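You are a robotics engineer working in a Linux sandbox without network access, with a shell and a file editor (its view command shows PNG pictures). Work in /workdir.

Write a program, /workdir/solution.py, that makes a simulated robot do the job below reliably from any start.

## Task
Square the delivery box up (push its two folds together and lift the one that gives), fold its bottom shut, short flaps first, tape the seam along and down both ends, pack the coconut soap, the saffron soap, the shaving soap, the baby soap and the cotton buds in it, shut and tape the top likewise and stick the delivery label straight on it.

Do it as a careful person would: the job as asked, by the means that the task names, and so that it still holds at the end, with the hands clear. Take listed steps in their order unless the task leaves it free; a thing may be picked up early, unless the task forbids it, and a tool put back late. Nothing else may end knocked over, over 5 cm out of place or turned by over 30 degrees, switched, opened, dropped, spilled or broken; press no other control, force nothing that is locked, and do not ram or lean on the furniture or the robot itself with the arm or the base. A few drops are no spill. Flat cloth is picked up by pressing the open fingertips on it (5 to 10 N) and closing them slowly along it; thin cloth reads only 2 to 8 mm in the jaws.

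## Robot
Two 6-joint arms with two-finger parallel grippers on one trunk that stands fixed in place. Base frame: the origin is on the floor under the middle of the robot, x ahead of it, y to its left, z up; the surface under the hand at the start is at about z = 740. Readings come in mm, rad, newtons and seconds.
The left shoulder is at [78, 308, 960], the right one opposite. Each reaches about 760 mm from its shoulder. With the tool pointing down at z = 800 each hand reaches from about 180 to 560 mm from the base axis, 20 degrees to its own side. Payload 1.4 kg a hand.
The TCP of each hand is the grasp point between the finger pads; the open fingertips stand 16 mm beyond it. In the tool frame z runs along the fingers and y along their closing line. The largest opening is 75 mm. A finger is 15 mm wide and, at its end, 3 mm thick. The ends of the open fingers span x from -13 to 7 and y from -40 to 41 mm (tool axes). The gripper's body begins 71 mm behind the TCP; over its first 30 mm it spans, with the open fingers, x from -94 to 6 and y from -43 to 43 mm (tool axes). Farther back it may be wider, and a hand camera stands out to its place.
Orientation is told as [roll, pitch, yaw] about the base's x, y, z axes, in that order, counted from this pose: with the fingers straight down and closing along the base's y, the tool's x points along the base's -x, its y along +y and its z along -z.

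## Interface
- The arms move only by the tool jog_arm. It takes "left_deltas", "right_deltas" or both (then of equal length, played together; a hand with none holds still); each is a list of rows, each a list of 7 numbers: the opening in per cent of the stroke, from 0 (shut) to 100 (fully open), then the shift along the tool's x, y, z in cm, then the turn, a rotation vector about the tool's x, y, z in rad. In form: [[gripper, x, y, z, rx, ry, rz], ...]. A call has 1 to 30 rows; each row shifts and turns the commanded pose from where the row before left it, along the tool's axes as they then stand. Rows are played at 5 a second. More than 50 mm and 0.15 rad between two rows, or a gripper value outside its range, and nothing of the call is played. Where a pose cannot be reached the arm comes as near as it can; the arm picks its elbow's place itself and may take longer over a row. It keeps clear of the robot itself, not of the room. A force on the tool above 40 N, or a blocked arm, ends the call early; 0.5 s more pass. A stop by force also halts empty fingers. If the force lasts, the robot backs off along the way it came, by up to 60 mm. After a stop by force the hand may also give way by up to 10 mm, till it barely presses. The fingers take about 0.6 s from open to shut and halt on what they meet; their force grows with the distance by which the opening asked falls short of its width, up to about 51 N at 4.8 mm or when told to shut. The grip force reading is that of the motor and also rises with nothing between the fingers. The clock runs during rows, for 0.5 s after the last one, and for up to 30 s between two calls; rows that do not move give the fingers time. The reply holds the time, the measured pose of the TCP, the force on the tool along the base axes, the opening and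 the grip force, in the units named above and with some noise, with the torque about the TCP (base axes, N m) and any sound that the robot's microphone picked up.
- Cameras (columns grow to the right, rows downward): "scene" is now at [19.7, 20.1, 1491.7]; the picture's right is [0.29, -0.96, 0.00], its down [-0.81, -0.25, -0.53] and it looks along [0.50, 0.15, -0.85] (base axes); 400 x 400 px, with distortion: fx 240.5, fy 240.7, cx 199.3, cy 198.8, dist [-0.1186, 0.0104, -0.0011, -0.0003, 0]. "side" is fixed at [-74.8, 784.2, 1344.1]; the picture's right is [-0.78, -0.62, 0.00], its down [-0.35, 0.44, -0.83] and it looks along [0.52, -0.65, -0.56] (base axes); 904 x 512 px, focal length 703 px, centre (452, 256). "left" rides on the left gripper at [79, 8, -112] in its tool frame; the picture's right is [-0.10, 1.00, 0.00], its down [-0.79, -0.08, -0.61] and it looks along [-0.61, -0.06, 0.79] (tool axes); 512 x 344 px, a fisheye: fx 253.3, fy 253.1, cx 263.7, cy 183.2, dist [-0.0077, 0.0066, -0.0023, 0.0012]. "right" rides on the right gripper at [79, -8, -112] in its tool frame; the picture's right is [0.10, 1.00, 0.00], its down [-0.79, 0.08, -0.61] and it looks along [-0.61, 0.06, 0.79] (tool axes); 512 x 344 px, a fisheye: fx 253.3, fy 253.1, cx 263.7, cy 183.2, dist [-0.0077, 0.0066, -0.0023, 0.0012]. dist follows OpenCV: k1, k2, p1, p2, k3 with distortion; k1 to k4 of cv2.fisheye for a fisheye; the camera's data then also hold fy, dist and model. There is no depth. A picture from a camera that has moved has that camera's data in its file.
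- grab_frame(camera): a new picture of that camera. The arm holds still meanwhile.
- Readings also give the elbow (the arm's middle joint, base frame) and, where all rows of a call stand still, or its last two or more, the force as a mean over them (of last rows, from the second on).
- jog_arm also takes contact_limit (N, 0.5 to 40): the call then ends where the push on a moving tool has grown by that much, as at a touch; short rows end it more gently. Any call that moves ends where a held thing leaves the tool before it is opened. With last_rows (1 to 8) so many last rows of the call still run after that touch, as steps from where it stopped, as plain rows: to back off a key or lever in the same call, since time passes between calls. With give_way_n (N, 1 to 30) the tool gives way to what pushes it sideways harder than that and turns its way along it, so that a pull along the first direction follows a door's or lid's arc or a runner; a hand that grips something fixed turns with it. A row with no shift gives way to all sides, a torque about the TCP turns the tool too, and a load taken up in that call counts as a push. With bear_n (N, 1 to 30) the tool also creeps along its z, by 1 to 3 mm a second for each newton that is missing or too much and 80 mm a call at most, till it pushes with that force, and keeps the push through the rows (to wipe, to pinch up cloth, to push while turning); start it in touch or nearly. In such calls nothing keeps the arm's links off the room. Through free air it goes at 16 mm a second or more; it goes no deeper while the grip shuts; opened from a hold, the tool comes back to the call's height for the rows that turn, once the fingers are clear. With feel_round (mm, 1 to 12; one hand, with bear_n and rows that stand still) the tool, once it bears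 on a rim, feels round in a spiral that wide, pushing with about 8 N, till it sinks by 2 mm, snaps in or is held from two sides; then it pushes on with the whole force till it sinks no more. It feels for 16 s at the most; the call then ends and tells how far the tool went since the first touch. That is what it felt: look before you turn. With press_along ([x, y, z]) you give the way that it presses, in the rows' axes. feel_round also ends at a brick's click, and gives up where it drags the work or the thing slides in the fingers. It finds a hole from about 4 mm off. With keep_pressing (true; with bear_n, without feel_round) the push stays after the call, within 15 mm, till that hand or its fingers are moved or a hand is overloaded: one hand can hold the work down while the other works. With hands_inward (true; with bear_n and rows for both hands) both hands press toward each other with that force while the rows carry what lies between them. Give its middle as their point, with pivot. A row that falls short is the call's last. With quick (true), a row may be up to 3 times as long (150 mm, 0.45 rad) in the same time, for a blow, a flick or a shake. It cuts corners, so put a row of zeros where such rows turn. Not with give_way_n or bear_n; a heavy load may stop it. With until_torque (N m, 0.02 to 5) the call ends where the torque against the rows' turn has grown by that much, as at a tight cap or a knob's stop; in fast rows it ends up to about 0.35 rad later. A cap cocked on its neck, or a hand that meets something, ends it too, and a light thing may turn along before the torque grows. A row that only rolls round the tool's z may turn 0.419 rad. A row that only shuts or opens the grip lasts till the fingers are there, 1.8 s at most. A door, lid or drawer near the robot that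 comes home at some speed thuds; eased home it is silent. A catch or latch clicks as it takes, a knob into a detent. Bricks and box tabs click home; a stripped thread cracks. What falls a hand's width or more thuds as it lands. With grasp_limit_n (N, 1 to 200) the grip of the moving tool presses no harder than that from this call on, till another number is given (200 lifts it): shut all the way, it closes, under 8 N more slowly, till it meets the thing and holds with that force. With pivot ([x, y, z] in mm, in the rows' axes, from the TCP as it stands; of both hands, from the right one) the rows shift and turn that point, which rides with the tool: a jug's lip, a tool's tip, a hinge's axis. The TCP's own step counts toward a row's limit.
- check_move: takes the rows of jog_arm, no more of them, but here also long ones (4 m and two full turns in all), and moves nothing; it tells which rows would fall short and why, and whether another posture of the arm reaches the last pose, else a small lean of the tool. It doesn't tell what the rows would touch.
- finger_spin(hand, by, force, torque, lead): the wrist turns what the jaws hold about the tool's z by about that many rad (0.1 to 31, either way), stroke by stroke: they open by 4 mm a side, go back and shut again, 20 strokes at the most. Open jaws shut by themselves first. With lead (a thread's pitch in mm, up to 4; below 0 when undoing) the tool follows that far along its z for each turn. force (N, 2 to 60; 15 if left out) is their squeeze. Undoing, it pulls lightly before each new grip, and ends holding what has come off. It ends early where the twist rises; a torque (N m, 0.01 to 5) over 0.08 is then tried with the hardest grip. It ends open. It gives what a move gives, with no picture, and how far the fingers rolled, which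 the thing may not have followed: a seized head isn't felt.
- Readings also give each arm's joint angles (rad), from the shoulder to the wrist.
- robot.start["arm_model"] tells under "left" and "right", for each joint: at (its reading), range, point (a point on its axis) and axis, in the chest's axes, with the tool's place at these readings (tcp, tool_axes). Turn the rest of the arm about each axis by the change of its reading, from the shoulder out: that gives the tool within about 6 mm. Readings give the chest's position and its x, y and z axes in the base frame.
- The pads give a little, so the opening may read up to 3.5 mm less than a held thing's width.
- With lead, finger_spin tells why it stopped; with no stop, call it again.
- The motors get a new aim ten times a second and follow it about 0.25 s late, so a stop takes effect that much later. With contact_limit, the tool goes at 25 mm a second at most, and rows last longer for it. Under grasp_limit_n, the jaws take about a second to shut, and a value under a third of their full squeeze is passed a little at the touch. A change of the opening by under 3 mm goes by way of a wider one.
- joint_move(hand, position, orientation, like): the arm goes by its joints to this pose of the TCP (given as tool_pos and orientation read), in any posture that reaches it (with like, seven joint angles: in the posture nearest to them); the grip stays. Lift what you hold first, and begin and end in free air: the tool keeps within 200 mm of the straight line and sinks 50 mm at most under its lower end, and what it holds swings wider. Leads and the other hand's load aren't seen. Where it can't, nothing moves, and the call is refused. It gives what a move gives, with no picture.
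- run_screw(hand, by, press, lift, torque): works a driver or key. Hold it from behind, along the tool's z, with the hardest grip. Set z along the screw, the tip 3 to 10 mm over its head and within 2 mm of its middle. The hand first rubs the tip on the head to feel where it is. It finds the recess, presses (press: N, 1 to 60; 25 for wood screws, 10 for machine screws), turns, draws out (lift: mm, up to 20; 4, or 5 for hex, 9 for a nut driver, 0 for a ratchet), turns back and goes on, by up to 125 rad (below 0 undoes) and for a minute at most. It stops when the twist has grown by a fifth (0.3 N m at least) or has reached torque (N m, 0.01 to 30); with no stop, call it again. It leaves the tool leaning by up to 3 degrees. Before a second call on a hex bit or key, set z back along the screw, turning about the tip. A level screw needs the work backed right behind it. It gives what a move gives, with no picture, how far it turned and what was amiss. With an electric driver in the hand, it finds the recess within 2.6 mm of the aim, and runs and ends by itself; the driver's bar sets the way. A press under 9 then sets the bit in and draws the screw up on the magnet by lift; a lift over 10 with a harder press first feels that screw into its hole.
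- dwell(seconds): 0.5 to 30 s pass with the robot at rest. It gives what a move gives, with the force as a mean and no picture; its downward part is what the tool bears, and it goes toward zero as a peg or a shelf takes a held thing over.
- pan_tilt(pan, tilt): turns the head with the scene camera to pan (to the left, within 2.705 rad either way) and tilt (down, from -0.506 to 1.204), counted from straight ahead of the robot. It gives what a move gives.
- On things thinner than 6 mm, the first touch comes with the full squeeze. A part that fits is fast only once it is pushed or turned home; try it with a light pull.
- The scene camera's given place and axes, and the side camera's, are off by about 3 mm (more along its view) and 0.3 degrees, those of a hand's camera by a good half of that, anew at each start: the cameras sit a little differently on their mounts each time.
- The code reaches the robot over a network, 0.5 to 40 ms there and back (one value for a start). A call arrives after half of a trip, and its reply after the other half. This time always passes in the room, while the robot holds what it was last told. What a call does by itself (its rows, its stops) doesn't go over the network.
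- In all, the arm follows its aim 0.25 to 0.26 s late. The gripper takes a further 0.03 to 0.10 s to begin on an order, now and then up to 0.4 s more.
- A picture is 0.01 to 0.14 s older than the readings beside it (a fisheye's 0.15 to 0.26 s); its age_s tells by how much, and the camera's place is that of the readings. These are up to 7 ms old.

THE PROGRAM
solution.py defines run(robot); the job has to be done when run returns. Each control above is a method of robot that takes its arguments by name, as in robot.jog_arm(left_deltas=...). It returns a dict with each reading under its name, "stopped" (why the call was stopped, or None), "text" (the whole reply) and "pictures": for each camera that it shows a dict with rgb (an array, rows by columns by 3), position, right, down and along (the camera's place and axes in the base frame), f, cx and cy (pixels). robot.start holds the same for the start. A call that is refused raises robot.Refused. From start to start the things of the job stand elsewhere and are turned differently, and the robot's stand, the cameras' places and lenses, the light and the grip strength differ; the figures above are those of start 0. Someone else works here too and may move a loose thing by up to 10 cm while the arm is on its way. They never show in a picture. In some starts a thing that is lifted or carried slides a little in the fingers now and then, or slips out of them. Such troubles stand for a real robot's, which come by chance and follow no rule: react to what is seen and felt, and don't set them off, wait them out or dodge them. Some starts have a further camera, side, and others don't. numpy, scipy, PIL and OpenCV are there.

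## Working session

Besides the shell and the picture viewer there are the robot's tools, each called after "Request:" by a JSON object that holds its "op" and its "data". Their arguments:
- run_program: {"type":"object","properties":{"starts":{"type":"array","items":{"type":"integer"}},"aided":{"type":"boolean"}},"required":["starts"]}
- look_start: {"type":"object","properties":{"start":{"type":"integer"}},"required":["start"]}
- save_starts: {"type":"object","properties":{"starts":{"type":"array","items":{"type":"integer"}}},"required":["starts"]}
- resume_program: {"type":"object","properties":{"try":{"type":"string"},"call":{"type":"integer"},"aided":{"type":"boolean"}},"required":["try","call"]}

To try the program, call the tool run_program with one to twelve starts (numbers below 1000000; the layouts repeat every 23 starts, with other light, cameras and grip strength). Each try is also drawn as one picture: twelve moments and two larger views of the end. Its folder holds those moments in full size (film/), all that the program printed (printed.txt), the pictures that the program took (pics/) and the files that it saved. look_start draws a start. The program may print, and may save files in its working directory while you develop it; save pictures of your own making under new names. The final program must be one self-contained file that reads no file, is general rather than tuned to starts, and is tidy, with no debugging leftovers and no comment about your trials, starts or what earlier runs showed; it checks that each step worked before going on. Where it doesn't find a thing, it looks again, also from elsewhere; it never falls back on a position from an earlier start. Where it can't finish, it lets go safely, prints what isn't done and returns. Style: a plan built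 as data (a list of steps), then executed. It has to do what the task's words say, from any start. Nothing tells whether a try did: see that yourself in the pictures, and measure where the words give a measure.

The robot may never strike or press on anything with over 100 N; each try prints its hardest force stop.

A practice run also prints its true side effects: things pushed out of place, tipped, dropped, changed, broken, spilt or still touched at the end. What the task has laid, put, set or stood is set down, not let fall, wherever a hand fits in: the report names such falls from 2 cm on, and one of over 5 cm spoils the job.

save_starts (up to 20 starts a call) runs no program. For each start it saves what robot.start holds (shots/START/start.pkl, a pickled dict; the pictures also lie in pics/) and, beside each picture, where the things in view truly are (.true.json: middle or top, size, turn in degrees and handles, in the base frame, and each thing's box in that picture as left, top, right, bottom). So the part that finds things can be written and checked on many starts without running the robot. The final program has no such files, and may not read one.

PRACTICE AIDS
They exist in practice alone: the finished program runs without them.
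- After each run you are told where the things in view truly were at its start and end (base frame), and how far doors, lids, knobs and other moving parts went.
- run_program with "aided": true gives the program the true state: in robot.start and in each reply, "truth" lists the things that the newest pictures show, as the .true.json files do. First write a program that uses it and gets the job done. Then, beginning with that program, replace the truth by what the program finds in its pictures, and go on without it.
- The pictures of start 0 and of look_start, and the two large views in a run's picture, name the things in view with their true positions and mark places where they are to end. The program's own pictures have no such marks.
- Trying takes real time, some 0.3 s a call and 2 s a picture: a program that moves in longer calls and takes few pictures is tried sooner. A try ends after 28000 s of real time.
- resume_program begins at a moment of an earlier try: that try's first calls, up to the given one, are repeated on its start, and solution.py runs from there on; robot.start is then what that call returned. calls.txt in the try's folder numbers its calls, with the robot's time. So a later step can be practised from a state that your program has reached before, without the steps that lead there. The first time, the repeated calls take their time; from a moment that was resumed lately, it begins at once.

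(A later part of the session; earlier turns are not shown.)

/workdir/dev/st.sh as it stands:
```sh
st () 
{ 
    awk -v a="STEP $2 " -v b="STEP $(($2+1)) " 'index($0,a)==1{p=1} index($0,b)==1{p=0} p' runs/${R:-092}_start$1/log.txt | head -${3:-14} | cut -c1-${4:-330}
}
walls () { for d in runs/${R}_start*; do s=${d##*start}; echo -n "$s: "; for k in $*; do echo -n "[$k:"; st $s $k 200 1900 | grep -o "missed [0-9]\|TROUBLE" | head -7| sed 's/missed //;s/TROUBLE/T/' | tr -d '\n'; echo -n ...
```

```bash
cd /workdir; cat src/j_tape.py
```

```text
from i_goods import *

# ----------------------------------------------------------------------------------------------
# Taping
# ----------------------------------------------------------------------------------------------

GUN_GRASP = GUN_LYING @ pose((-48, -17.5, -5), tool_axes(-Z, -Y))
GUN_WEIGHT, GUN_CENTRE, GUN_SAG = 3.9, vec(33, 3, 27), vec(0, 0, 5.5)
ROLLER, ROLLER_RADIUS = vec(141, -50, 29), 12.5
END, LID = LENGTH / 2 + CARD, HALF_HEIGHT["front"] + CARD / 2
FAR, TOP_FACE, NEAR = X, Z, -X
WALL_HIGH, WALL_LOW, WALL_RIPS = 38.0, -2.0, 3
SWUNG_BACK = (30, 0, 60)
# Pressed on the near wall, the soft wrist lets the gun swerve to the left.
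AGAINST_SWERVE = shifted(turn_about(NEAR * END, Z, -2 * DEG), -2 * Y)
SEAM_SPOTS = np.linspace(95, -94, 12)
TAPE_PER_RIP, ROLLER_PRESS, FLAP_PRESS = 17.0, 5.5, 14.0
FLANK = vec(7, 0, -8)
# With this shift, leaning jaws open all the way without the lower finger meeting the bench or the handle.
JAWS_WIDE = pose((0, -3, -11))
GUN_REACH, FEEDER_SIDE, FEEDER_NUDGE, FEEDER_PUSH = 630.0, (66, 60), 39.0, 11.0


def rolling(F, grasp, face, place, press=0.0, out=0.0):
    """The aim that has the gun's roller on a face of the box, at a height on a wall or an x on the top."""
    spot = vec(place, 0, LID) if face is TOP_FACE else face * END + Z * place
    pitch = np.interp(out, (20, 60), (39, 82)) if face is NEAR else np.interp(place, (20, 85 if face is FAR else END), (86, 72))
    gun = F @ pose(spot + GUN_SAG + face * (ROLLER_RADIUS + out), rot(Y, pitch * DEG) @ rot(X, SQUARE)) @ pose(-ROLLER)
    return Aim(gun @ grasp, -press * F[:3, :3] @ face, apply(inv(grasp), ROLLER))


def leaning(place, grasp, lean, loose):
    """The tool's pose when it leans about the handle, by `loose` against the gun and by the rest with it."""
    edge = vec(0, -math.copysign(63, lean), 0)
    return place @ turn_about(edge, X, lean - loose) @ grasp @ pose(R=rot(X, loose))


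def moved(place, values):
    return shifted(place, (*values[:2], 0)) @ pose(R=rot(Z, values[2] * DEG))


def round_the_gun(job):
    """What stands about whenever the gun is taken: by then the box is ready for taping."""
    flaps = {(wall, end): 50 * DEG * (end == BOTTOM) * (1 + 0.7 * (wall in WALLS[1::2])) for wall, end in FLAPS}
    return job.blocks(["table", "gun", "box", *job.packed]) + Box(job.stations["taping"], SQUARE, flaps).blocks


def gun_lean(job, place, grasp=GUN_GRASP, most=None, blocks=None):
    """The ease of taking the gun square there, and how far the hand leans about the handle for it."""
    def score(lean):
        T = leaning(place, grasp, lean, lean)
        poses = [T, T @ pose((0, 0, -45)), job.above("right", T, 85), leaning(place, grasp, lean, 0)]
        return min(6, job.ease("right", poses, blocks, 48, touched=FIXED["table"])) - 2 * abs(lean), lean

    blocks = blocks or round_the_gun(job)
    return max(score(lean * DEG) for lean in range(-20, (most or job.steepest_lean) + 1, 2))


def resting_place(job):
    """The gun's own place or, where the hand would lean too far there, the nearest free one where it need not."""
    def score(values, floor):
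        T, lean, cost = moved(job.gun_home, values), values[3] * DEG, np.linalg.norm(values * (1, 1, 4, 0)) / 25 + values[3] / 10
        points, midway = apply(T, body), apply(moved(job.gun_home, values / 2), body)
        room = min(8, block_distance(blocks, points).min() - 12, block_distance(goods + blocks[:1], points).min() - 35,
                   job.spare(points).min() + 15, block_distance(blocks, midway).min())
        poses = [leaning(T, GUN_GRASP, lean, loose) @ pose((0, 0, back)) for loose in (lean, 0) for back in (0, -45, -85)]
        return min(room, job.ease("right", poses, blocks, 48, None, floor + cost, FIXED["table"])) - cost

    if gun_lean(job, job.gun_home)[0] > 0:
        return job.gun_home
    blocks, body = round_the_gun(job) + job.box.blocks, lattice(KINDS["gun"].solid, 30)
    goods = [part for name in GOODS if name in job.places for part in job.things[name]]
    ease, values = best_choice(score, (-170, -90, -25, 10), (0, 120, 25, job.steepest_lean - 3), [(-60, 0, 0, 22)], 600)
    job.note("rest", ease, values)
    return moved(job.gun_home, values)


def slide_gun(job, goal, slack):
    """Takes the handle across its corners, the hand leaning far, and slides the gun to about `slack` from the goal."""
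    def grasp(values):
        along, lean, pitch = values[:3]
        return shifted(GUN_GRASP, (along, 0, 5)) @ pose(R=rot(X, lean * DEG) @ rot(Y, pitch * DEG)) @ pose((0, -4, -6))

    def score(values, floor):
        poses = [place @ grasp(values) for place in (job.places["gun"], moved(goal, values[3:]))]
        poses += [blend(*poses, 0.5)] + [job.above("right", T @ JAWS_WIDE, back) for T in poses for back in (36, 85)]
        ease = job.ease("right", poses, job.blocks(["gun", "table"]), 56, None, floor, FIXED["table"])
        cost = np.abs(values) @ (0.02, 0.05, 0.05, 0.05, 0.05, 0.2) + max(0, np.hypot(*values[3:5]) - slack) / 2
        return min(10, ease, 3 * ease) - cost

    def choose():
        ease, values = best_choice(score, (-85, 36, -35, -50, -30, -slack / 2), (0, 64, 35, 50, 30, slack / 2),
                                   [(0, 48, 0, 0, 0, 0), (-80, 55, 0, 0, 0, 0)], 800)
        job.note("slide", ease, values)
        return "right", grasp(values) @ JAWS_WIDE, STROKE, moved(goal, values[3:])

    arm, place = job.arms["right"], reach_for_gun(job, choose)[1]
    job.open_to(right=56)
    job.feel(3, GENTLE, right=arm.aim.pose @ inv(JAWS_WIDE))
    job.grip(right=0)
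    if arm.gap < 18:
        raise Trouble("the fingers missed the tape gun's handle")
    start, end = arm.aim.pose, place @ inv(job.places.pop("gun")) @ arm.aim.pose
    for share in [*np.linspace(0, 1, int(apart(start, end)[0] / 15) + 2)[1:], 1]:
        job.feel(most=GENTLE, right=shifted(blend(start, end, share), 2 * Z))
    job.follow(right=arm.tool())
    job.grip(right=56)
    job.open_to(right=STROKE)
    job.follow(3, right=arm.aim.pose @ JAWS_WIDE)
    leave_gun(job, place, STROKE)


def nudge_feeder(job, forward, distance):
    """Pushes on the label feeder's left side, to the right and by a share of that forward."""
    def pushing(values, depth):
        T = place @ pose((*FEEDER_SIDE, values[1]), aimed(0, values[0] * DEG, -SQUARE)) @ pose(-TIP)
        touch = next(far for far in range(-50, 90) if
                     (block_distance(solid, apply(T, fingers[:, :3]) + far * way) < fingers[:, 3]).any())
        return shifted(T, (touch + depth) * way)

    def score(values, floor):
        poses = [pushing(values, -14), job.above("right", pushing(values, -14), 60, Z), pushing(values, distance)]
        ease = min(job.ease("right", poses, job.blocks(["feeder"]), 56), 4 * job.ease("right", poses[:2], solid, 56))
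        return min(20, ease) - abs(values[0]) / 5 - values[1] / 20

    arm, fingers = job.arms["right"], hand_balls(56)[:2 * len(FINGER_BALLS)]
    place, solid = job.places["feeder"], job.things["feeder"]
    way = place[:3, :3] @ unit(forward * X - Y)
    ease, values = best_choice(score, (-20, 30), (45, 46), [(30, 42), (0, 42)], 60)
    job.note("nudge", distance, ease, values)
    job.open_to(right=56)
    job.travel(right=job.above("right", pushing(values, -14), 60, Z))
    job.arrive(right=pushing(values, -14))
    del job.places["feeder"]
    for depth in np.minimum(np.arange(0, distance + 25, 5), distance):
        job.feel(right=pushing(values, depth))
        job.note("|", arm.shortfall() @ way, arm.push() @ way)
        if depth - arm.shortfall() @ way > distance - 4 or arm.push() @ way > FEEDER_PUSH:
            break
    back = shifted(arm.tool(), -14 * way)
    job.follow(right=[back, job.above("right", back, 60, Z)])
    job.put("feeder", shifted(place, distance * way))
    job.open_to(right=STROKE)
    look_anew(job, "feeder")


def uncover_gun(job):
    """Nudges the label feeder aside if it stands right in front of a gun that lies out of reach."""
    home, gun = job.feeder_home, job.gun_home
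    beyond = np.linalg.norm((gun[:3, 3] - arm_base("right"))[:2]) - GUN_REACH
    drawn_near = lattice(placed(shifted(gun, -beyond * X), KINDS["gun"].solid), 15)
    aside = lattice(placed(home @ pose(FEEDER_NUDGE * unit(-0.45 * X - Y) + 5 * Z), FEEDER), 20)
    room = min(block_distance(job.blocks(["feeder", "table", "box"]), aside).min(), job.clutter(aside).min())
    if beyond < 0 or room < 0 or job.gun_used or block_distance(placed(home, KINDS["feeder"].solid), drawn_near).min() > 12:
        return
    for _ in range(2):
        left = FEEDER_NUDGE - np.linalg.norm(((job.places["feeder"] - home) @ FEEDER[0][0])[:2, 3])
        if left > 18:
            nudge_feeder(job, -0.45, left - 4)


def draw_gun_near(job):
    """Slides the gun to its resting place if it cannot be taken square where it lies."""
    for _ in range(3):
        if "gun" not in job.places:
            look_anew(job, "gun")
        ease = gun_lean(job, job.places["gun"])[0]
        goal = job.places["gun"] if ease > 0 else resting_place(job)
        if gun_lean(job, goal)[0] < ease + 3:
            return
        slide_gun(job, goal, 0)


def reach_for_gun(job, choose):
    """The gun's own place is where it lies when the fingers first come round it."""
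    untouched = job.places.get("gun") is job.gun_home and not job.gun_used
    choice = reach_for(job, "gun", choose)
    job.gun_home, job.gun_used = job.places["gun"] if untouched else job.gun_home, True
    return choice


def leave_gun(job, place, gap):
    job.grip(right=gap)
    job.put("gun", place)
    job.follow(right=[job.above("right", job.arms["right"].aim.pose, back) for back in (40, 85)])
    job.grip(right=STROKE)
    still_there(job, "right", "gun")
    if "gun" not in job.places:
        look_anew(job, "gun")


def take_gun(job):
    """Grips the gun's handle; the gun comes round square to the jaws as they shut."""
    def choose():
        ease, lean = gun_lean(job, job.places["gun"])
        job.note("gun lean", ease, lean / DEG)
        if ease < -7:
            raise Trouble("the tape gun lies out of reach")
        return "right", GUN_GRASP @ pose(R=rot(X, lean)), 48

    if "right" in job.held:
        return
    draw_gun_near(job)
    arm = job.arms["right"]
    reach_for_gun(job, choose)
    job.grip(right=0)
    job.note("gun gap", arm.gap)
    if not 18 < arm.gap < 27:
        job.steepest_lean = max(22, job.steepest_lean - 2)
        raise Trouble("the tape gun's handle does not sit square in the fingers")
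    hold(job, "right", "gun", GUN_GRASP, GUN_WEIGHT, GUN_CENTRE)
    job.follow(right=[job.above("right", arm.aim.pose, rise, Z) for rise in (15, 100)])


def lay_gun_down(job):
    """Stands the gun on its edge, and lets it roll flat between the loosening jaws."""
    if "right" not in job.held:
        return
    arm, grasp = job.arms["right"], job.held["right"][1]
    with arm.as_if_empty():
        place = resting_place(job)
        lean = gun_lean(job, place, grasp, 40)[1]
    on_edge = leaning(place, grasp, lean, 0)
    job.travel(right=job.above("right", on_edge, 90, Z))
    job.arrive(right=shifted(on_edge, 3 * Z))
    arm.carry()
    job.follow(right=on_edge)
    del job.held["right"]
    for loose in np.linspace(0, lean, int(abs(lean) / (14 * DEG)) + 1)[1:]:
        job.open_to(right=22 * math.cos(loose) + 26 * abs(math.sin(loose)))
        job.follow(4, right=leaning(place, grasp, lean, loose))
    leave_gun(job, place, 48)


def put_gun_back(job):
    lay_gun_down(job)
    for _ in range(4):
        if "gun" not in job.places:
            look_anew(job, "gun")
        if max(vec(*apart(job.places["gun"], job.gun_home)) / (36, 20 * DEG)) < 1:
            return
        if gun_lean(job, job.gun_home)[0] > 0:
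            take_gun(job)
            lay_gun_down(job)
        else:
            slide_gun(job, job.gun_home, 22)
    raise Trouble("the tape gun is not back in its place")


def backing(F, values, out=0.0, force=0.0):
    """The aim that has the shut fingertips high on the near wall; values are the hand's yaw, lean and roll."""
    R = aimed(*values * DEG)
    reach = ((FINGER_BALLS[:2, :3] - TIP) @ R[0] + FINGER_BALLS[:2, 3]).max()
    return tip_at(apply(F, (-END - reach - out, 0, WALL_HIGH)), F[:3, :3] @ R, force * F[:3, 0])


def holding_flaps(F, values, out=0.0, force=0.0):
    """The aim that has a fingertip on each long flap; values are the place along the seam, the yaw and the lean."""
    spot = (values[0], 0, LID + 2.4 * out + 7 * math.sin(values[2] * DEG))
    return tip_at(apply(F, spot), F[:3, :3] @ aimed(*values[1:] * DEG), -force * Z)


def hooking(F, values, out=0.0, force=0.0):
    """The aim that has the shut fingers' flank on the far edge; values are the hand's pitch, tilt and roll."""
    R = F[:3, :3] @ rot(Y, -values[0] * DEG)
    T = pose(apply(F, (END - 2.6, 0, LID - 2.4)) + out * R[:, 0], R @ rot(X, -values[1] * DEG) @ aimed(0, 0, values[2] * DEG))
    return Aim(T @ pose(-FLANK), -R[:, 0] * force / math.cos(values[0] * DEG), FLANK)


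def plan_helper(job, F, gun_aims, family, low, high, gap, force):
    """The best of a family of aims for the left hand, which keep clear of the right arm with the gun."""
    blocks, beside = job.blocks(["box"]), job.arms["right"].swept([aim.pose for aim in gun_aims])
    box = job.box.changed(flaps={(wall, job.box.upper_end): SQUARE for wall in WALLS if family is holding_flaps})

    def score(values, floor):
        aims = [family(F, values, 0, force), family(F, values, 25)]
        return min(job.ease("left", aims, blocks, gap, beside, floor), 36 + 2 * job.ease("left", aims[:1], box.blocks, gap))

    ease, values = best_choice(score, low, high, tries=200, enough=25)
    job.note("helper", ease, values)
    if ease < 0:
        raise Trouble("the left hand has no room to steady the box")
    job.open_to(left=gap)
    return lambda *arguments: family(F, values, *arguments)


def roll_along(job, F, grasp, face, start, end, steady=None):
    """Rolls the tape on in short steps and lifts the roller; returns how many of the rips due were not heard."""
    def step(place, press, out=0.0):
        job.feel(right=rolling(F, grasp, face, place, press, out), **({"left": steady(0, press)} if steady else {}))
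        return (apply(inv(F) @ arm.tool() @ inv(grasp), ROLLER) - GUN_SAG)[0 if face is TOP_FACE else 2]

    def roll_from(first):
        for _ in range(3):
            if abs(step(first, 0, 4) - first) < 2:
                break
        step(first, 2)
        for place in [*np.linspace(first, end - 3 * way, int(abs(end - first) / 6) + 1), end, end + 3 * way]:
            reached = step(place, ROLLER_PRESS + job.failures)
            job.note("|", f"{reached:.0f}:{job.rips()}")
            if job.rips() >= due and (end - reached) * way < 10:
                return True

    arm, way = job.arms["right"], np.sign(end - start)
    job.heard, due = "", 1 + round(abs(end - start) / TAPE_PER_RIP)
    # The light box may ride up with the roller; it settles when the roller is set down anew.
    any(roll_from(first) for first in ([start, end - 6] if face is FAR else [start]))
    off = [job.above("right", arm.aim.pose, out, F[:3, :3] @ face) for out in (0, 60 if face is TOP_FACE else 16)]
    job.follow(8, right=off, **({"left": [steady(0), steady(25)]} if steady else {}))
    return max(0, due - job.rips())


def leave_the_seam(job):
    """Draws the left hand back to where it sees the seam and is out of the gun's way."""
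    F = job.box.frame()
    job.stand_back("left", clear_of=[rolling(F, GUN_GRASP, TOP_FACE, x, 0, out).pose for x in (END, 0, -END) for out in (0, 60)])


def see_gun_from_the_side(job):
    """Takes a close look at a gun that has slid far in the fingers, and returns the grasp."""
    job.held["right"] = "gun", GUN_GRASP
    job.travel(left=job.view_of("left", job.arms["right"].tip(), (95, 170), (15, 50), (260, 360)))
    grasp = see_hold(job, "right", job.look("scene", *SIDE))
    hold(job, "right", "gun", grasp, GUN_WEIGHT, GUN_CENTRE)
    leave_the_seam(job)
    return grasp


def ready_to_tape(job):
    """Takes the gun if need be; returns the box's frame, the usual grasp shifted to where the roller is, and the views."""
    for _ in range(3):
        under_way = "right" in job.held and not job.failures
        take_gun(job)
        F, arm = job.box.frame(), job.arms["right"]
        if apart(arm.aim.pose, rolling(F, GUN_GRASP, TOP_FACE, 0).pose)[1] > 50 * DEG:
            job.travel(right=rolling(F, GUN_GRASP, TOP_FACE, 60, 0, 70))
        if not under_way:
            leave_the_seam(job)
        views = job.look("scene", *SIDE)
        job.see_box(views[:2], rigid=True)
        grasp = see_hold(job, "right", views)
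        if max(vec(*apart(grasp, GUN_GRASP)) / (25, 15 * DEG)) > 1:
            grasp = see_gun_from_the_side(job)
        if apart(grasp, GUN_GRASP)[1] < 9 * DEG:
            return job.box.frame(), shifted(GUN_GRASP, ROLLER - apply(GUN_GRASP @ inv(grasp), ROLLER)), views[:2]
        put_gun_back(job)
    raise Trouble("the tape gun does not stay straight in the fingers")


def tape_votes(job, views):
    """For each spot of the seam, how clearly it shows tape, which is warmer than the card beside it, or else glares."""
    gun = placed(job.arms["right"].tool() @ inv(job.held["right"][1]), KINDS["gun"].solid)
    points = apply(job.box.frame(), [[(x, y, LID) for y in (-42, -11, 11, 42)] for x in SEAM_SPOTS])
    votes = np.zeros(len(SEAM_SPOTS))
    for view in views:
        pixels, behind = view.project(points), view.covered([(T, half + 10) for T, half in gun])
        shown = view.usable(pixels) & (sample(behind.astype(np.float32), pixels) < 0.5)
        tints = sample(cv2.blur(view.tints, (3, 3)), pixels)
        if shown[:, ::3].any():
            warmth, _, lightness = np.moveaxis(tints - np.median(tints[:, ::3][shown[:, ::3]], 0), -1, 0)
            votes += (np.tanh((np.maximum(np.abs(warmth), lightness) - 0.07) / 0.05) * shown)[:, 1:3].sum(1)
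    job.note("tape", votes)
    return votes


def tape_end(job, face):
    """Rolls over an end of the box again while not all of the tape's rips have been heard there."""
    missed = []
    while len(missed) < 3 and 0 not in missed:
        F, grasp, _ = ready_to_tape(job)
        skew = wrap(heading(job.box.parts["right"][0][:3, 0]) - heading(F[:3, 0]), SQUARE)
        F = turn_about(apply(F, face * END), Z, skew) @ F
        # One rip short, the roller began too low; two short, it caught on the wall's top edge.
        top = WALL_HIGH + 3 * (missed.count(1) - missed.count(2))
        missed.append(up_the_far_end(job, F, grasp) if face is FAR else down_the_near_end(job, F, grasp, top))
        job.note("|", "missed", missed[-1])
    if min(missed) > 1:
        raise Trouble("too little tape came off on the box's end")


def up_the_far_end(job, F, grasp):
    """Lays the tape up the far wall, with the left fingertips behind the near wall."""
    gun_aims = [rolling(F, grasp, FAR, z) for z in (WALL_LOW, WALL_HIGH)]
    steady = plan_helper(job, F, gun_aims, backing, (-70, 30, -90), (10, 75, 90), 0, ROLLER_PRESS)
    job.travel(right=rolling(F, grasp, FAR, WALL_HIGH, 0, 18), left=steady(25))
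    job.arrive(right=rolling(F, grasp, FAR, WALL_LOW, 0, 9), left=steady(0))
    return roll_along(job, F, grasp, FAR, WALL_LOW, WALL_HIGH, steady)


def tape_flaps_shut(job):
    """Lays the tape on the seam's far part, while the left hand holds the flaps shut."""
    F, grasp, _ = ready_to_tape(job)
    gun_aims = [rolling(F, grasp, TOP_FACE, x) for x in (END, 20)]
    steady = plan_helper(job, F, gun_aims, holding_flaps, (-65, -30, 15), (-45, 0, 45), 56, FLAP_PRESS)
    job.travel(right=rolling(F, grasp, FAR, LID + 10, 0, 16), left=steady(25))
    for out, gap in ((16, 56), (12, 56), (8, 56), (5, 40), (2, 26)):
        job.open_to(left=gap)
        job.feel(left=steady(out), right=rolling(F, grasp, FAR, LID + 22 - out / 2, 0, 12))
    job.feel(left=steady(0, FLAP_PRESS + job.failures))
    job.note("flaps held", -job.arms["left"].shortfall(), job.arms["left"].push(), job.arms["left"].lag())
    job.feel(12, right=rolling(F, grasp, TOP_FACE, SEAM_SPOTS[0] + 3, 0, 9))
    missed = roll_along(job, F, grasp, TOP_FACE, SEAM_SPOTS[0], SEAM_SPOTS[4])
    job.follow(left=[steady(0), steady(25)])
    if missed > 2:
        raise Trouble("too little tape came off on the flaps")
    job.put_box(job.box.changed(flaps={(wall, job.box.upper_end): SQUARE for wall in WALLS}))
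    leave_the_seam(job)


def tape_seam(job):
    """Rolls the tape on wherever the seam does not show any, and again wherever it still shows bare."""
    for least in (0.3, -0.6, -0.6, -0.6):
        F, grasp, views = ready_to_tape(job)
        bare = SEAM_SPOTS[tape_votes(job, views) < least]
        if not len(bare):
            return
        start = min(bare[0] + 3, SEAM_SPOTS[0])
        job.travel(right=rolling(F, grasp, TOP_FACE, start, 0, 30))
        job.feel(right=rolling(F, grasp, TOP_FACE, start, 0, 14))
        roll_along(job, F, grasp, TOP_FACE, start, bare[-1])
    raise Trouble("the seam still shows bare")


def down_the_near_end(job, F, grasp, top):
    """Lays the tape down the near wall in one stroke, with the left fingers' flank on the far edge, and tears it off."""
    def gun(*stage, trim=Aim.trim):
        aim = rolling(F @ AGAINST_SWERVE, grasp, NEAR, *stage)
        return Aim(aim.pose, aim.push, aim.at, trim)

    press = ROLLER_PRESS + job.failures
    steady = plan_helper(job, F, [gun(top), gun(WALL_LOW), gun(*SWUNG_BACK)], hooking, (15, 28, -30), (45, 46, 30), 0, press)
    job.travel(right=gun(*SWUNG_BACK), left=steady(25))
    job.arrive(right=gun(top, 0, 7), left=steady(0))
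    stroke = [(top, press)] * 4 + [(WALL_LOW - 2, press)] * 3 + [(WALL_LOW + 4, 0, 14), SWUNG_BACK]
    job.heard = ""
    job.follow([22] + [4.3] * 6 + [30, 30], 0.12, right=[gun(*stage, trim=job.arms["right"].aim.trim) for stage in stroke],
               left=[steady(0, stage[1]) for stage in stroke[:-1]] + [steady(25)])
    leave_the_seam(job)
    job.follow(right=gun(105, *SWUNG_BACK[1:]))
    return max(0, WALL_RIPS - job.rips())
```

```bash
cd /workdir; cat src/g_job.py; sed -n '/^def bring_box/,/^def /p' src/h_box.py; grep -n "^def " src/h_box.py
```

```text
from f_things import *

# ----------------------------------------------------------------------------------------------
# Keeping track of the scene
# ----------------------------------------------------------------------------------------------

PARKED = {hand: pose((230, 520 * s, 1030), aimed(0.9 * s, 0.5)) for hand, s in SIDE.items()}
HEAD_TURNS = ((0.25, 1.05), (0.0, 0.95), (0.55, 0.95), (-0.35, 0.95))
CORNERS = np.array([(a, b, c) for a in (-1, 1) for b in (-1, 1) for c in (-1, 1)], float)
SURE = 0.55


def corners(blocks):
    return np.vstack([apply(T, CORNERS * half) for T, half in blocks])


class Box:
    """The delivery box: its middle's pose, the angle in its folds, and how far each flap is folded."""

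    def __init__(self, T, corner, flaps=None):
        self.corner, self.flaps = corner, flaps or dict.fromkeys(FLAPS, 0.0)
        self.parts = carton(T, corner, self.flaps)
        lift = Z * (TABLE - corners(self.parts.values())[:, 2].min())
        self.pose = shifted(T, lift)
        self.parts = {name: (shifted(middle, lift), half) for name, (middle, half) in self.parts.items()}
        self.blocks = list(self.parts.values())
        self.upper_end = round(T[2, 2])

    def changed(self, motion=HERE, corner=None, flaps=()):
        return Box(motion @ self.pose, self.corner if corner is None else corner, {**self.flaps, **dict(flaps)})

    def frame(self, toward=0.0):
        """A level frame at the middle, its x along the seam (of a lying box, along its axis) and near that heading."""
        yaw = heading(self.pose[:3, 0 if self.upper_end else 2])
        return pose(self.pose[:3, 3], rot(Z, toward + wrap(yaw - toward, math.pi)))

    def flap_at(self, hinge):
        frames = wall_frames(self.corner)
        return max(WALLS, key=lambda wall: (self.pose @ frames[wall])[:3, 1] @ hinge[:3, 0]), self.upper_end


def viewpoint(hand, target, azimuth, elevation, distance, roll):
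    """The tool pose whose camera shows the target above the fingers."""
    away = level(azimuth * DEG) * math.cos(elevation * DEG) + Z * math.sin(elevation * DEG)
    camera = pose(target + away * distance, tool_axes(-away, -Z) @ rot(Z, roll * DEG) @ rot(X, -16 * DEG))
    return camera @ inv(CAMERA_MOUNT[hand])


class Job(Rig):
    """The robot with what it knows of the scene."""

    def __init__(self, robot):
        super().__init__(robot)
        self.kinds, self.places, self.bench_colours = dict(KINDS), {}, {}
        self.box = None
        self.stations, self.packed, self.held = {}, {}, {}
        self.spare_map = self.gun_home = self.feeder_home = None
        self.gun_used, self.steepest_lean = False, 26
        self.heard, self.failures = "", 0

    def call(self, control, **arguments):
        reply = super().call(control, **arguments)
        for line in reply["text"].splitlines():
            if line.startswith("heard"):
                self.heard += line
        return reply

    def rips(self):
        """The most rips of the tape that have been heard without its snapping."""
        return max(run.count("rip") for run in self.heard.split("snap"))

    def spare(self, points):
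        """How far the points lie outside the part of the bench that the work needs."""
        return on_floor(self.spare_map, points)

    def above(self, hand, T, distance, way=None):
        """A pose so far back along the fingers, or the given way, or as near to that as the arm reaches."""
        way = -T[:3, 2] if way is None else way
        inward = unit((arm_base(hand) - T[:3, 3]) * (1, 1, 0))
        poses = [shifted(T, distance * (way + pull * inward)) for pull in (0, 0.15, -0.15, 0.3, -0.3, 0.5)]
        return max(poses, key=lambda T: min(0.04, self.arms[hand].posture_for(T)[1]))

    def eased(self, hand, T):
        """The pose, with the fingers swung away from the shoulder as far as the wrist needs it."""
        across = unit(np.cross(T[:3, 3] - arm_base(hand), Z))
        poses = [turn_about(T[:3, 3], across, swing * DEG) @ T for swing in range(0, 31, 3)]
        return max(poses, key=lambda T: min(0.1, self.arms[hand].posture_for(T)[1]))

    def look(self, *cameras):
        if set(cameras) & set(SIDE):
            self.wait(0.8)
        views = []
        for camera in cameras:
            picture = self.call("grab_frame", camera=camera)["pictures"][camera]
            views.append(Sight(picture, self, camera, self.bench_colours.get(camera)))
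            self.bench_colours.setdefault(camera, views[-1].bench)
        return views

    def put(self, name, T):
        self.places[name], self.things[name] = T, placed(T, self.kinds[name].solid)

    def put_box(self, box):
        self.box, self.things["box"] = box, box.blocks
        for name, T in self.packed.items():
            self.things[name] = placed(box.pose @ T, self.kinds[name].solid)

    def beside(self, hand):
        other = self.other(hand)
        return other.body(other.posture())

    def make_way(self, hand, poses):
        """Parks the other arm if it stands near where the hand is going."""
        (centres, radii), (others, sizes) = self.arms[hand].swept(poses), self.beside(hand)
        if (cdist(centres, others[0]) - radii[:, None] - sizes).min() < 40:
            self.travel(**{self.other(hand).hand: PARKED[self.other(hand).hand]})

    def view_of(self, hand, target, azimuths, elevations, distances, clear_of=()):
        """A comfortable pose for viewing the target, out of the way of the other hand's present and given poses."""
        blocks, beside = self.blocks(), self.other(hand).swept([self.other(hand).tool(), *clear_of])

        def score(values, floor):
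            T = viewpoint(hand, target, *values)
            return min(30, self.ease(hand, [T], blocks, STROKE, beside, floor)) - abs(values[3]) / 30

        low, high = np.transpose([azimuths, elevations, distances, (-110, 110)])
        ease, values = best_choice(score, low, high, [(low + high) / 2], tries=250, enough=28)
        if ease < 5:
            raise Trouble(f"the {hand} camera has no place to look from")
        return viewpoint(hand, target, *values)

    def stand_back(self, *hands, clear_of=()):
        """Draws the hands back to either side of the box, their cameras toward it."""
        target = self.box.pose[:3, 3] + Z * 10
        self.travel(**{hand: self.view_of(hand, target, sorted(SIDE[hand] * vec(65, 135)), (32, 56), (370, 450), clear_of)
                       for hand in hands})

    def watch_box(self):
        self.stand_back(*SIDE)
        return self.look("scene", *SIDE)

    def see_box(self, views=None, loose=(), rigid=False):
        """Brings the box's pose, its corner and the loose flaps up to date; returns how far it was off."""
        views, box, screens = views or self.watch_box(), self.box, self.blocks(["box"])

        def shaped(values):
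            motion = pose((*values[:2], 0)) @ turn_about(box.pose[:3, 3], Z, values[2])
            return box.changed(motion, max(FLAT, values[3]), zip(loose, values[4:]))

        def shape(values):
            return shaped(values).blocks

        def fitted(values):
            values, share = settle(views, shape, values, spread, "card", screens, (9, 5, 3, 2))
            for index, flap in [*enumerate(loose, 4)] * 2:
                others = [part for name, part in shaped(values).parts.items() if name != flap]
                trials = [np.r_[values[:index], fold * DEG, values[index + 1:]] for fold in range(-9, 90, 3)]
                values = max(trials, key=lambda trial: rim_share(views, shaped(trial).parts[flap], others)
                             - 0.12 * math.tanh(3 * abs(trial[index] - expected[index])))
            if loose:
                values, share = settle(views, shape, values, spread, "card", screens, (5, 2))
            return (share + contrast(views, shape(values), "card", screens)[0]) / 2, values

        expected = np.r_[0, 0, 0, box.corner, [box.flaps[flap] for flap in loose]]
        spread = np.r_[15, 15, 0.2, 1e-4 if rigid else 0.2, np.full(len(loose), 0.01)]
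        score, values = fitted(expected)
        for within, yaws, skews in ((36, 12, 12), (132, 48, 36)):
            if score < 0.7:
                seeds = [np.r_[0, 0, yaw * DEG, box.corner + skew * DEG, expected[4:]] for yaw in range(-yaws, yaws + 1, 12)
                         for skew in ([0] if rigid else range(-skews, 13, 12))]
                found = fitted(search(views, shape, seeds, "card", screens, within, 12)[1])
                score, values = max((score, values), found, key=merit)
        self.note("box", score, values)
        if score < SURE:
            raise Trouble("the box does not look as it should")
        self.put_box(shaped(values))
        return np.linalg.norm(values[:3] * (1, 1, 100))

    def note(self, *words):
        pass

    def free_bench(self, name):
        """Where on the bench a thing may be: beside the other known things, and not far from the box."""
        others = self.blocks([name, "table"])
        return ((self.ground.inside(FLOOR) > 0) & (block_distance(others, FLOOR + 25 * Z) > 0)
                & (np.abs(FLOOR[..., 1] - self.box.pose[1, 3]) < 560))

    def locate(self, name, views, kinds=None):
        """Finds a thing in the views; where they leave doubt, looks again from elsewhere."""
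        screens, where = self.blocks([name]), self.free_bench(name)
        middle = self.box.pose[:3, 3] * (1, 1, 0) + Z * (TABLE + 25)
        spots = [middle + (x, y, 0) for y in (250, -230, 0) for x in (120, -80)]
        for attempt in range(2 * len(spots) + 1):
            results = [(*kind.find(views, screens, where), kind) for kind in kinds or [self.kinds[name]]]
            T, score, kind = max(results, key=lambda result: result[1] + 0.06 * (result is results[0]))
            self.note(name, score, T)
            if score > SURE + 0.05 and len(nearest_views(views, apply(T, kind.patch), screens)) > 1:
                self.kinds[name] = kind
                return self.put(name, T)
            target = apply(T, kind.patch) if attempt % 2 == 0 and score > 0.3 else spots[attempt // 2 % len(spots)]
            hand = "left" if target[1] > 0 else "right"
            bearing = heading(arm_base(hand) - target) / DEG
            try:
                self.travel(**{hand: self.view_of(hand, target, (bearing - 100, bearing + 100), (50, 88), (260, 400))})
                views = views + self.look(hand)
            except Trouble:
                continue
        raise Trouble(f"the {name} is nowhere to be seen")


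def varied_views(job, hand, target, count):
    """Poses that show the target, as unlike in posture as can be."""
    arm, blocks, beside, pool = job.arms[hand], job.blocks(), job.beside(hand), []
    for _ in range(8000):
        T = viewpoint(hand, target, *job.random.uniform((0, 40, 290, -180), (360, 88, 420, 180)))
        if len(pool) < 25 * count and job.ease(hand, [T], blocks, STROKE, beside, 15) > 15 and T[2, 3] > TABLE + 130:
            pool.append(arm.posture_for(T)[0])
    if len(pool) < count:
        raise Trouble(f"the {hand} camera has no place to look from")
    pool = np.array(pool)
    chosen = [pool[np.abs(pool - pool.mean(0)).sum(1).argmin()]]
    while len(chosen) < count:
        chosen.append(pool[cdist(pool, chosen).min(1).argmax()])
    return [arm.pose_for(posture) for posture in sorted(chosen, key=lambda posture: posture[5])]


def find_flat_box(job):
    for pan, tilt in HEAD_TURNS:
        job.call("pan_tilt", pan=pan, tilt=tilt)
        views = job.look("scene")
        T, score = KINDS["box"].find(views, count=3)
        if score > SURE:
            job.put_box(Box(T @ LYING, FLAT))
            return views
    raise Trouble("the flat box is nowhere to be seen")


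def map_bench(job, views):
    job.ground = Ground(views)
    job.things["room"] = job.ground.beyond
    if "board" not in job.things:
        T, score = KINDS["board"].find(views[:1], job.box.blocks, job.free_bench("board"), 2)
        if score > SURE:
            job.put("board", T)
    known = job.blocks(["table", "trunk", "room"])
    job.ground.map_clutter(views, known)
    job.ground.map_litter(views, known)


def survey(job):
    """Finds the box, learns each arm's errors from views of it, and finds the other things."""
    job.travel(**PARKED)
    views = find_flat_box(job)
    map_bench(job, views)
    for hand, arm in job.arms.items():
        own = []
        for T in varied_views(job, hand, job.box.pose[:3, 3], 8):
            job.travel(**{hand: T})
            own += job.look(hand)
        job.travel(**{hand: PARKED[hand]})
        if job.see_box(job.look("scene"), rigid=True) > 4:
            raise Trouble("the box moved while it was looked at")
        share = calibrate(arm, own, job.box.blocks)
        arm.aim = Aim(arm.tool())
        job.note(hand, share, arm.zeros / DEG)
        if share < SURE:
            raise Trouble(f"the {hand} camera's views do not agree")
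        views += own
    map_bench(job, views)
    for spot in ((-90, 310, 0), (130, 290, 0)):
        job.travel(left=job.view_of("left", job.box.pose[:3, 3] + spot, (90, 270), (62, 88), (270, 360)))
        views += job.look("left")
    job.travel(left=PARKED["left"])
    map_bench(job, views)
    for name in ("feeder", "gun", *GOODS):
        job.locate(name, views)
    job.gun_home, job.feeder_home = job.places["gun"], job.places["feeder"]
    map_bench(job, views)
def bring_box(job, goal, needs=lambda F: (), front_toward=None):
    """Sees to it that the standing box is square, and so near the goal that the hands reach what they need there."""
    for _ in range(6):
        F = job.box.frame(heading(goal[:3, 0]))
        off = max(np.linalg.norm((F - goal)[:2, 3]) / 15, apart(F, goal)[1] / (6 * DEG))
        unreached = any(job.arms[hand].posture_for(aim.pose)[1] < -0.01 for hand, aims, *_ in needs(F) for aim in aims)
        if off > (0.3 if unreached else 1):
            swing_box(job, goal, front_toward)
        elif abs(job.box.corner - SQUARE) > 4 * DEG and max(job.box.flaps.values()) < 20 * DEG:
            true_up(job)
        else:
            return F
        see_flaps(job)
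    raise Trouble("the box does not stand as it should")


# ----------------------------------------------------------------------------------------------
# Folding the flaps
# ----------------------------------------------------------------------------------------------

SHORT, LONG = (0, 2), (1, 3)
JAMMED = 11.0
SHUT_FINGERS = hand_balls(0)[:2 * len(FINGER_BALLS)]


def see_flaps(job):
19:def both(ways):
24:def at_folds(F, pitch, corner, slope, squeeze=0.0, lift=0.0, out=0.0, down=0.0, gaps=SKID_GAPS):
39:def squaring_pitch(job, F):
48:def slide_flat_box(job, goal):
75:def square_up(job, goal):
120:def at_walls(values, T, half_width, squeeze=0.0):
130:def tip_forward(job, goal):
172:def hinge(F, side):
178:def pinching(along, lean, roll, fold=0.0):
183:def best_pinch(job, hand, side, frames):
196:def pinch(job, **poses):
206:def unpinch(job, *hands):
211:def swing_box(job, goal, front_toward=None):
235:def true_up(job):
255:def bring_box(job, goal, needs=lambda F: (), front_toward=None):
280:def see_flaps(job):
287:def facing_hinges(F, sides):
291:def flap_normal(H, fold):
295:def on_flap(H, fold, force=0.0):
304:def under_hinge(H, out=0.0, force=0.0):
309:def fold_flaps(job, hinges, deepest, hardest, seconds, rest, backing=None):
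337:def trap_short_flaps(job, F):
```

```bash
cd /workdir; . dev/st.sh; R=115; st 138 7 40 420; echo ------; st 155 15 12 500; st 155 16 16 400; ls runs/115_start138 runs/115_start155 | head -80 | tr '\n' ' '
```

```text
STEP 7 call 251 t 504: tape the bottom seam down its far end 
   251 gun lean 5.3 20 
   254 close look gun 0.87 (2.7 0.01) 
   259 close look gun 0.78 (3.7 0.00) 
   264 close look gun 0.53 (0.54 0.01) 
   265 gun gap 22 
   273 box 0.92 [-1 1 0 89] 
   273 hold gun 0.34 [-3.4 0.25 25] [0.20 -22 -1.1] [0.73 -0.66 0.37] 
   278 hold gun 0.62 [-2.9 0.36 23] [0.18 -21 -0.78] [0.30 -1.5 -0.74] 
   292 close look gun 0.32 (4.3 0.05) 
   292 TROUBLE no free way for the right arm tape_end:370 ready_to_tape:346 put_gun_back:236 lay_gun_down:232 leave_gun:189 look_anew:51 watch_box:138 stand_back:134 travel:371 route:332 route:334 
   300 box 0.96 [-1 25 9 88 54 84 54 84] | coc 0.95 1.6 | saf 0.77 2.2 | sha 0.77 6.1 | bab 0.73 3.5 | cot 0.75 0.39 
   309 gun 0.93 <613 -78 -86> 
   309 slide 8.2 [0.00 36 -0.18 -0.02 0.05 0.00] 
   312 close look gun 0.92 (1.7 0.00) 
   316 close look gun 0.87 (2.1 0.00) 
   321 close look gun 0.74 (1.3 0.02) 
   334 close look gun 0.90 (4.3 0.00) 
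   334 gun lean 5.3 20 
   337 close look gun 0.89 (2.1 0.00) 
   342 close look gun 0.77 (2.0 0.01) 
   347 close look gun 0.55 (0.83 0.01) 
   348 gun gap 22 
   355 box 0.91 [0 1 0 88] 
   355 hold gun 0.50 [-1.4 -0.24 0.47] [-0.31 0.88 -1.2] [-0.01 0.81 0.00] 
   355 helper 34 [-1.4 32 41] 
   355 TROUBLE the right hand cannot reach its goal tape_end:375 up_the_far_end:385 travel:370 
   363 box 0.79 [-1 0 0 89 54 81 54 81] 
   370 box 0.91 [1 0 0 89] 
   370 hold gun 0.43 [-0.12 -0.09 -0.35] [0.19 -0.17 -0.09] [0.08 0.71 0.15] 
   370 helper 34 [-1.4 32 41] 
   370 TROUBLE the right hand cannot reach its goal tape_end:375 up_the_far_end:385 travel:370 
   377 box 0.79 [-1 0 0 89 54 81 54 81] 
   384 box 0.91 [1 0 0 89] 
   384 hold gun 0.47 [0.08 -0.03 0.12] [0.12 -0.02 -0.04] [0.16 0.70 0.59] 
   384 helper 34 [-1.4 32 41] 
   384 TROUBLE the right hand cannot reach its goal tape_end:375 up_the_far_end:385 travel:370 
FAILED step 7 call 384: Trouble('the right hand cannot reach its goal') attempt:261 tape_end:375 up_the_far_end:385 travel:370 
------
STEP 15 call 513 t 913: pack the shaving soap 
   513 slot 6.0 8.0 [-45 -31 180 13 -5.0 16] 
   516 close look shaving soap 0.61 (5.7 0.04) | tipped 0.48 
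   520 close look shaving soap 0.64 (0.49 0.03) | tipped 0.59 
   525 close look shaving soap 0.76 (0.09 0.00) | gap -0.30 
   532 box 0.90 [1 1 0 87] 
   532 hold shaving soap 0.66 [0.73 -0.11 -2.3] [-0.44 0.07 -0.52] [0.74 -0.43 -0.31] | 1.9 | -0.27 | -0.52 | -1.5 
   548 box 0.92 [0 -1 0 87] 
   548 packed coconut soap 0.59 (39 0.09) <88 45 -2> 
   548 packed saffron soap 0.71 (1.5 0.01) <48 -28 -1> 
   548 packed shaving soap 0.65 (5.2 0.01) <-44 -26 180> 
   cpu 2.3 
STEP 16 call 548 t 955: pack the baby soap 
   548 slot 1.3 -159 [46 11 -0.55 -1.6 -6.9 12] 
   548 move baby soap left 9.6 7.7 <544 399 -106> 
   548 move baby soap right -2616 0 None 
   551 close look baby soap 0.90 (2.1 0.00) 
   555 close look baby soap 0.92 (2.9 0.01) 
   560 close look baby soap 0.86 (0.69 0.00) | gap -0.30 
   565 hold baby soap 0.95 [0.34 -0.27 -3.3] [-0.28 -0.19 -0.78] [0.00 0.00 0.00] | 6.7 | -1.4 | 0.36 | -3.3 
   575 slot 1.3 8.0 [46 11 -0.55 -1.6 -6.9 12] 
   578 close look baby soap 0.93 (3.4 0.00) 
   583 close look baby soap 0.94 (0.38 0.01) 
   588 close look baby soap 0.86 (1.4 0.00) | gap -0.30 
   595 box 0.91 [0 -1 0 87] 
   595 hold baby soap 0.91 [1.7 -0.06 -2.4] [-0.10 1.1 0.01] [0.23 -0.23 -0.25] | 18 | 17 
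   602 TROUBLE the baby soap met something on its way down pack:377 set_down:131 
   608 hold baby soap 1.0 [0.05 -0.27 2.2] [-0.06 1.0 -0.40] [0.00 0.00 0.00] | 2.5 | 0.69 | -0.49 | 0.20 
runs/115_start138: calls.txt ck0.pkl ck1.pkl ck2.pkl ck3.pkl ck4.pkl ck5.pkl ck6.pkl ck7.pkl film film.png log.txt pics printed.txt solution.py views104.pkl views109.pkl views12.pkl views120.pkl views125.pkl views130.pkl views135.pkl views147.pkl views15.pkl views152.pkl views162.pkl views18.pkl views185.pkl views195.pkl views21.pkl views217.pkl views233.pkl views24.pkl views251.pkl views254.pkl views259.pkl views264.pkl views27.pkl views273.pkl views278.pkl views29.pkl views292.pkl views3.pkl views300.pkl views302.pkl views307.pkl views309.pkl views312.pkl views316.pkl views321.pkl views33.pkl views334.pkl views337.pkl views342.pkl views347.pkl views355.pkl views36.pkl views363.pkl views370.pkl views377.pkl views384.pkl views39.pkl views42.pkl views45.pkl views48.pkl views51.pkl views54.pkl views56.pkl views59.pkl views6.pkl views63.pkl views67.pkl views72.pkl views77.pkl views82.pkl views9.pkl views95.pkl views99.pkl  
```

```bash
cd /workdir; grep -h "packed " runs/115_start*/log.txt runs/113_start*/log.txt runs/112_start*/log.txt | awk '{ for(i=1;i<=NF;i++) if ($i ~ /^\(/) { d=substr($i,2)+0; if (d>14) print } }' | cut -c1-90 | head -60; . dev/st.sh; R=115; st 155 13 12 200 | grep packed; st 155 14 12 200 | grep packed; sed -n 205,235p src/h_box.py; sed -n 300,415p src/d_rig.py
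```

```text
   818 packed saffron soap 0.78 (17 0.03) <65 -66 2> 
   548 packed coconut soap 0.59 (39 0.09) <88 45 -2> 
   541 packed coconut soap 0.39 (16 0.09) <62 44 6> 
   522 packed coconut soap 0.42 (19 0.07) <65 41 4> 
   495 packed coconut soap 0.62 (17 0.04) <63 43 2> 
   556 packed coconut soap 0.09 (15 0.06) <53 45 -3> 
   467 packed coconut soap 0.63 (21 0.04) <70 44 3> 
   530 packed coconut soap 0.38 (17 0.01) <86 53 3> 
   600 packed coconut soap 0.22 (20 0.00) <59 68 0> 
   665 packed coconut soap 0.20 (21 0.01) <55 70 -1> 
   543 packed coconut soap 0.48 (19 0.06) <65 43 4> 
   477 packed coconut soap 0.56 (0.92 0.01) <50 32 1> 
   513 packed coconut soap 0.51 (2.8 0.04) <50 35 3> 
   513 packed saffron soap 0.81 (2.6 0.00) <50 -28 -0> 

def unpinch(job, *hands):
    job.grip(**dict.fromkeys(hands, 30))
    job.follow(**{hand: job.arms[hand].aim.pose @ pose((0, 0, -42)) for hand in hands})


def swing_box(job, goal, front_toward=None):
    """Takes the standing box by a long flap and brings its seam onto the goal's x axis, or else half way there."""
    box, start, options = job.box, job.box.frame(), []
    for share in (1, 0.5):
        for half_turns in (0, 1) if max(options, default=[0], key=merit)[0] < 5 else ():
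            end = flat_pose(*goal[:2, 3], heading(goal[:3, 0]) + half_turns * math.pi, start[2, 3])
            front = -(end @ inv(start) @ box.pose)[:3, 1]
            if apart(start, end)[1] < 115 * DEG if front_toward is None else front @ front_toward > 0:
                frames = [blend(start, end, share * s) for s in (0, 0.5, 1)]
                options += [(*best_pinch(job, hand, side, frames), hand, frames) for hand in SIDE for side in LONG]
    ease, grasp, hand, frames = max(options, key=merit)
    end = frames[-1]
    job.note("swing", [round(option[0]) for option in options], hand)
    if ease < 0:
        raise Trouble("no hand reaches a flap to turn the box by")
    job.make_way(hand, [F @ grasp @ pose((0, 0, back)) for F in frames for back in (0, -42)])
    pinch(job, **{hand: start @ grasp})
    lift = 3 if job.packed else 14
    job.follow(12, 0.07, **{hand: [shifted(blend(start, end, s), Z * lift) @ grasp for s in np.linspace(0, 1, 10)]})
    job.arrive(**{hand: end @ grasp})
    job.put_box(box.changed(end @ inv(start)))
    unpinch(job, hand)


def true_up(job):

    def ease(self, hand, poses, blocks, gap=None, beside=None, floor=-np.inf, touched=()):
        """How comfortably the poses are reached: the least of clearance (mm) and joint margin (0.01 rad)."""
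        postures, worst = [], np.inf
        for T in poses:
            posture, margin = self.arms[hand].posture_for(T.pose if isinstance(T, Aim) else T)
            postures.append(posture)
            worst = min(worst, 100 * margin, 500 * margin - 4)
            if isinstance(T, Aim) and T.push.any() and margin > 0:
                worst = min(worst, self.arms[hand].ease_of_pushing(T))
            if worst <= floor:
                return worst
        return min(worst, self.room(hand, np.array(postures), blocks, beside, gap, touched).min())

    def route(self, hand, goal, beside, margin=18.0):
        """Postures that lead to the goal clear of everything."""
        arm, blocks = self.arms[hand], self.blocks()
        ends = np.array([arm.posture_for(arm.aim.pose)[0], goal])
        end_room, end_centres = self.room(hand, ends, blocks, beside), arm.body(ends)[0]

        def free(a, b):
            postures = np.linspace(a, b, int(np.abs((b - a) * JOINT_SWEEP).sum() / 14) + 2)
            for some in (postures[2::5], postures):
                if len(some):
                    gone = np.linalg.norm(arm.body(some)[0][:, None] - end_centres, axis=-1)
                    needed = np.minimum(margin, (end_room - 3 + 0.12 * gone).min(1))
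                    if wrist_radius(some).min() < 70 or (self.room(hand, some, blocks, beside) < needed).any():
                        return False
            return True

        path = self._search(*ends, free)
        if path is None and margin > 6:
            return self.route(hand, goal, beside, 6)
        if path is None:
            raise Trouble(f"no free way for the {hand} arm")
        for _ in range(25 if len(path) > 2 else 0):
            first, last = sorted(self.random.uniform(0, len(path) - 1, 2))
            a, b = (path[int(s)] + s % 1 * (path[int(s) + 1] - path[int(s)]) for s in (first, last))
            if int(first) < int(last) and free(a, b):
                path = path[:int(first) + 1] + [a, b] + path[int(last) + 1:]
        return path

    def _search(self, start, goal, free):
        """Grows a tree of postures from either end till the two join."""
        if free(start, goal):
            return [start, goal]
        trees = [[[start]], [[goal]]]
        for attempt in range(1500):
            tree, facing = trees[attempt % 2], trees[1 - attempt % 2]
            spread = vec(0.4, 0.5, 0.5, 0.6, 0.5, 0.6) * self.random.uniform(0.2, 1 + attempt / 300)
            target = start + self.random.uniform() * (goal - start) + spread * self.random.normal(size=6)
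            target = np.clip(target, COMMAND_LOW + 0.12, COMMAND_HIGH - 0.12)
            branch = min(tree, key=lambda path: np.linalg.norm((path[-1] - target) * JOINT_SWEEP))
            far = np.linalg.norm((branch[-1] - target) * JOINT_SWEEP)
            target = branch[-1] + (target - branch[-1]) * min(1, self.random.uniform(40, 250) / far)
            if free(branch[-1], target):
                tree.append(branch + [target])
                nearest = min(facing, key=lambda path: np.linalg.norm((path[-1] - target) * JOINT_SWEEP))
                if free(target, nearest[-1]):
                    return (tree[-1] + nearest[::-1])[::1 - 2 * (attempt % 2)]
        return None

    def travel(self, step=40.0, **goals):
        """Takes the hands to their goals through free air, both at once where their ways are apart."""
        standing = {hand: arm.posture() for hand, arm in self.arms.items()}
        paths = {}
        for hand, goal in goals.items():
            arm, other = self.arms[hand], self.other(hand)
            posture, margin = arm.posture_for(goal.pose if isinstance(goal, Aim) else goal)
            if margin < -0.03:
                raise Trouble(f"the {hand} hand cannot reach its goal")
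            paths[hand] = self._paced(arm, self.route(hand, posture, other.body(standing[other.hand])), step)
            standing[hand] = posture
        groups = [[hand] for hand in paths]
        if len(paths) == 2:
            rows = np.arange(max(len(path) for path in paths.values()))
            (a, ra), (b, rb) = (self.arms[h].body(p[np.minimum(rows, len(p) - 1)]) for h, p in paths.items())
            if min((cdist(p, q) - ra[:, None] - rb).min() for p, q in zip(a, b)) > 50:
                groups = [list(paths)]
        for group in groups:
            self.follow(48, 0.145, **{hand: [self.arms[hand].pose_for(q) for q in paths[hand]] for hand in group})

    @staticmethod
    def _paced(arm, path, step):
        """One posture for each row along the path, with a gentle start and end."""
        fine = np.vstack([np.linspace(a, b, 12, endpoint=False) for a, b in zip(path, path[1:])] + [path[-1]])
        poses = [arm.pose_for(q) for q in fine]
        costs = [max(vec(*apart(a, b)) / (step, 0.12 * step / 40)) for a, b in zip(poses, poses[1:])]
        costs = np.r_[0, np.cumsum(np.maximum(costs, np.abs(np.diff(fine, axis=0)).max(1) / 0.2))]
        speeds = np.r_[0.5, np.ones(math.ceil(max(0, costs[-1] - 1.4))), 0.6, 0.3]
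        marks = np.cumsum(speeds) / speeds.sum() * costs[-1]
        return np.column_stack([np.interp(marks, costs, joint) for joint in fine.T])


JOINT_SWEEP = vec(450, 450, 400, 250, 180, 100)


def best_choice(score, low, high, seeds=(), tries=400, enough=np.inf):
    """The values between low and high that score best: a random search that narrows round the leaders."""
    random, low, high = np.random.default_rng(0), vec(*low), vec(*high)
    leaders = []
    for attempt in range(tries):
        if attempt < len(seeds):
            values = np.clip(seeds[attempt], low, high)
        elif attempt < tries // 4:
            values = random.uniform(low, high)
        else:
            left = 1 - attempt / tries
            parent = leaders[int(random.uniform() * left * len(leaders))][1]
            spread = (high - low) * (0.03 + 0.25 * left) * random.uniform(0.2, 1)
            values = np.clip(parent + spread * random.normal(size=len(low)) * (random.uniform(size=len(low)) < 0.6), low, high)
        floor = leaders[-1][0] if len(leaders) == 8 else -np.inf
        leaders = sorted(leaders + [(score(values, floor), values)], key=lambda leader: -leader[0])[:8]
        if leaders[0][0] >= enough:
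            break
    return leaders[0]
```

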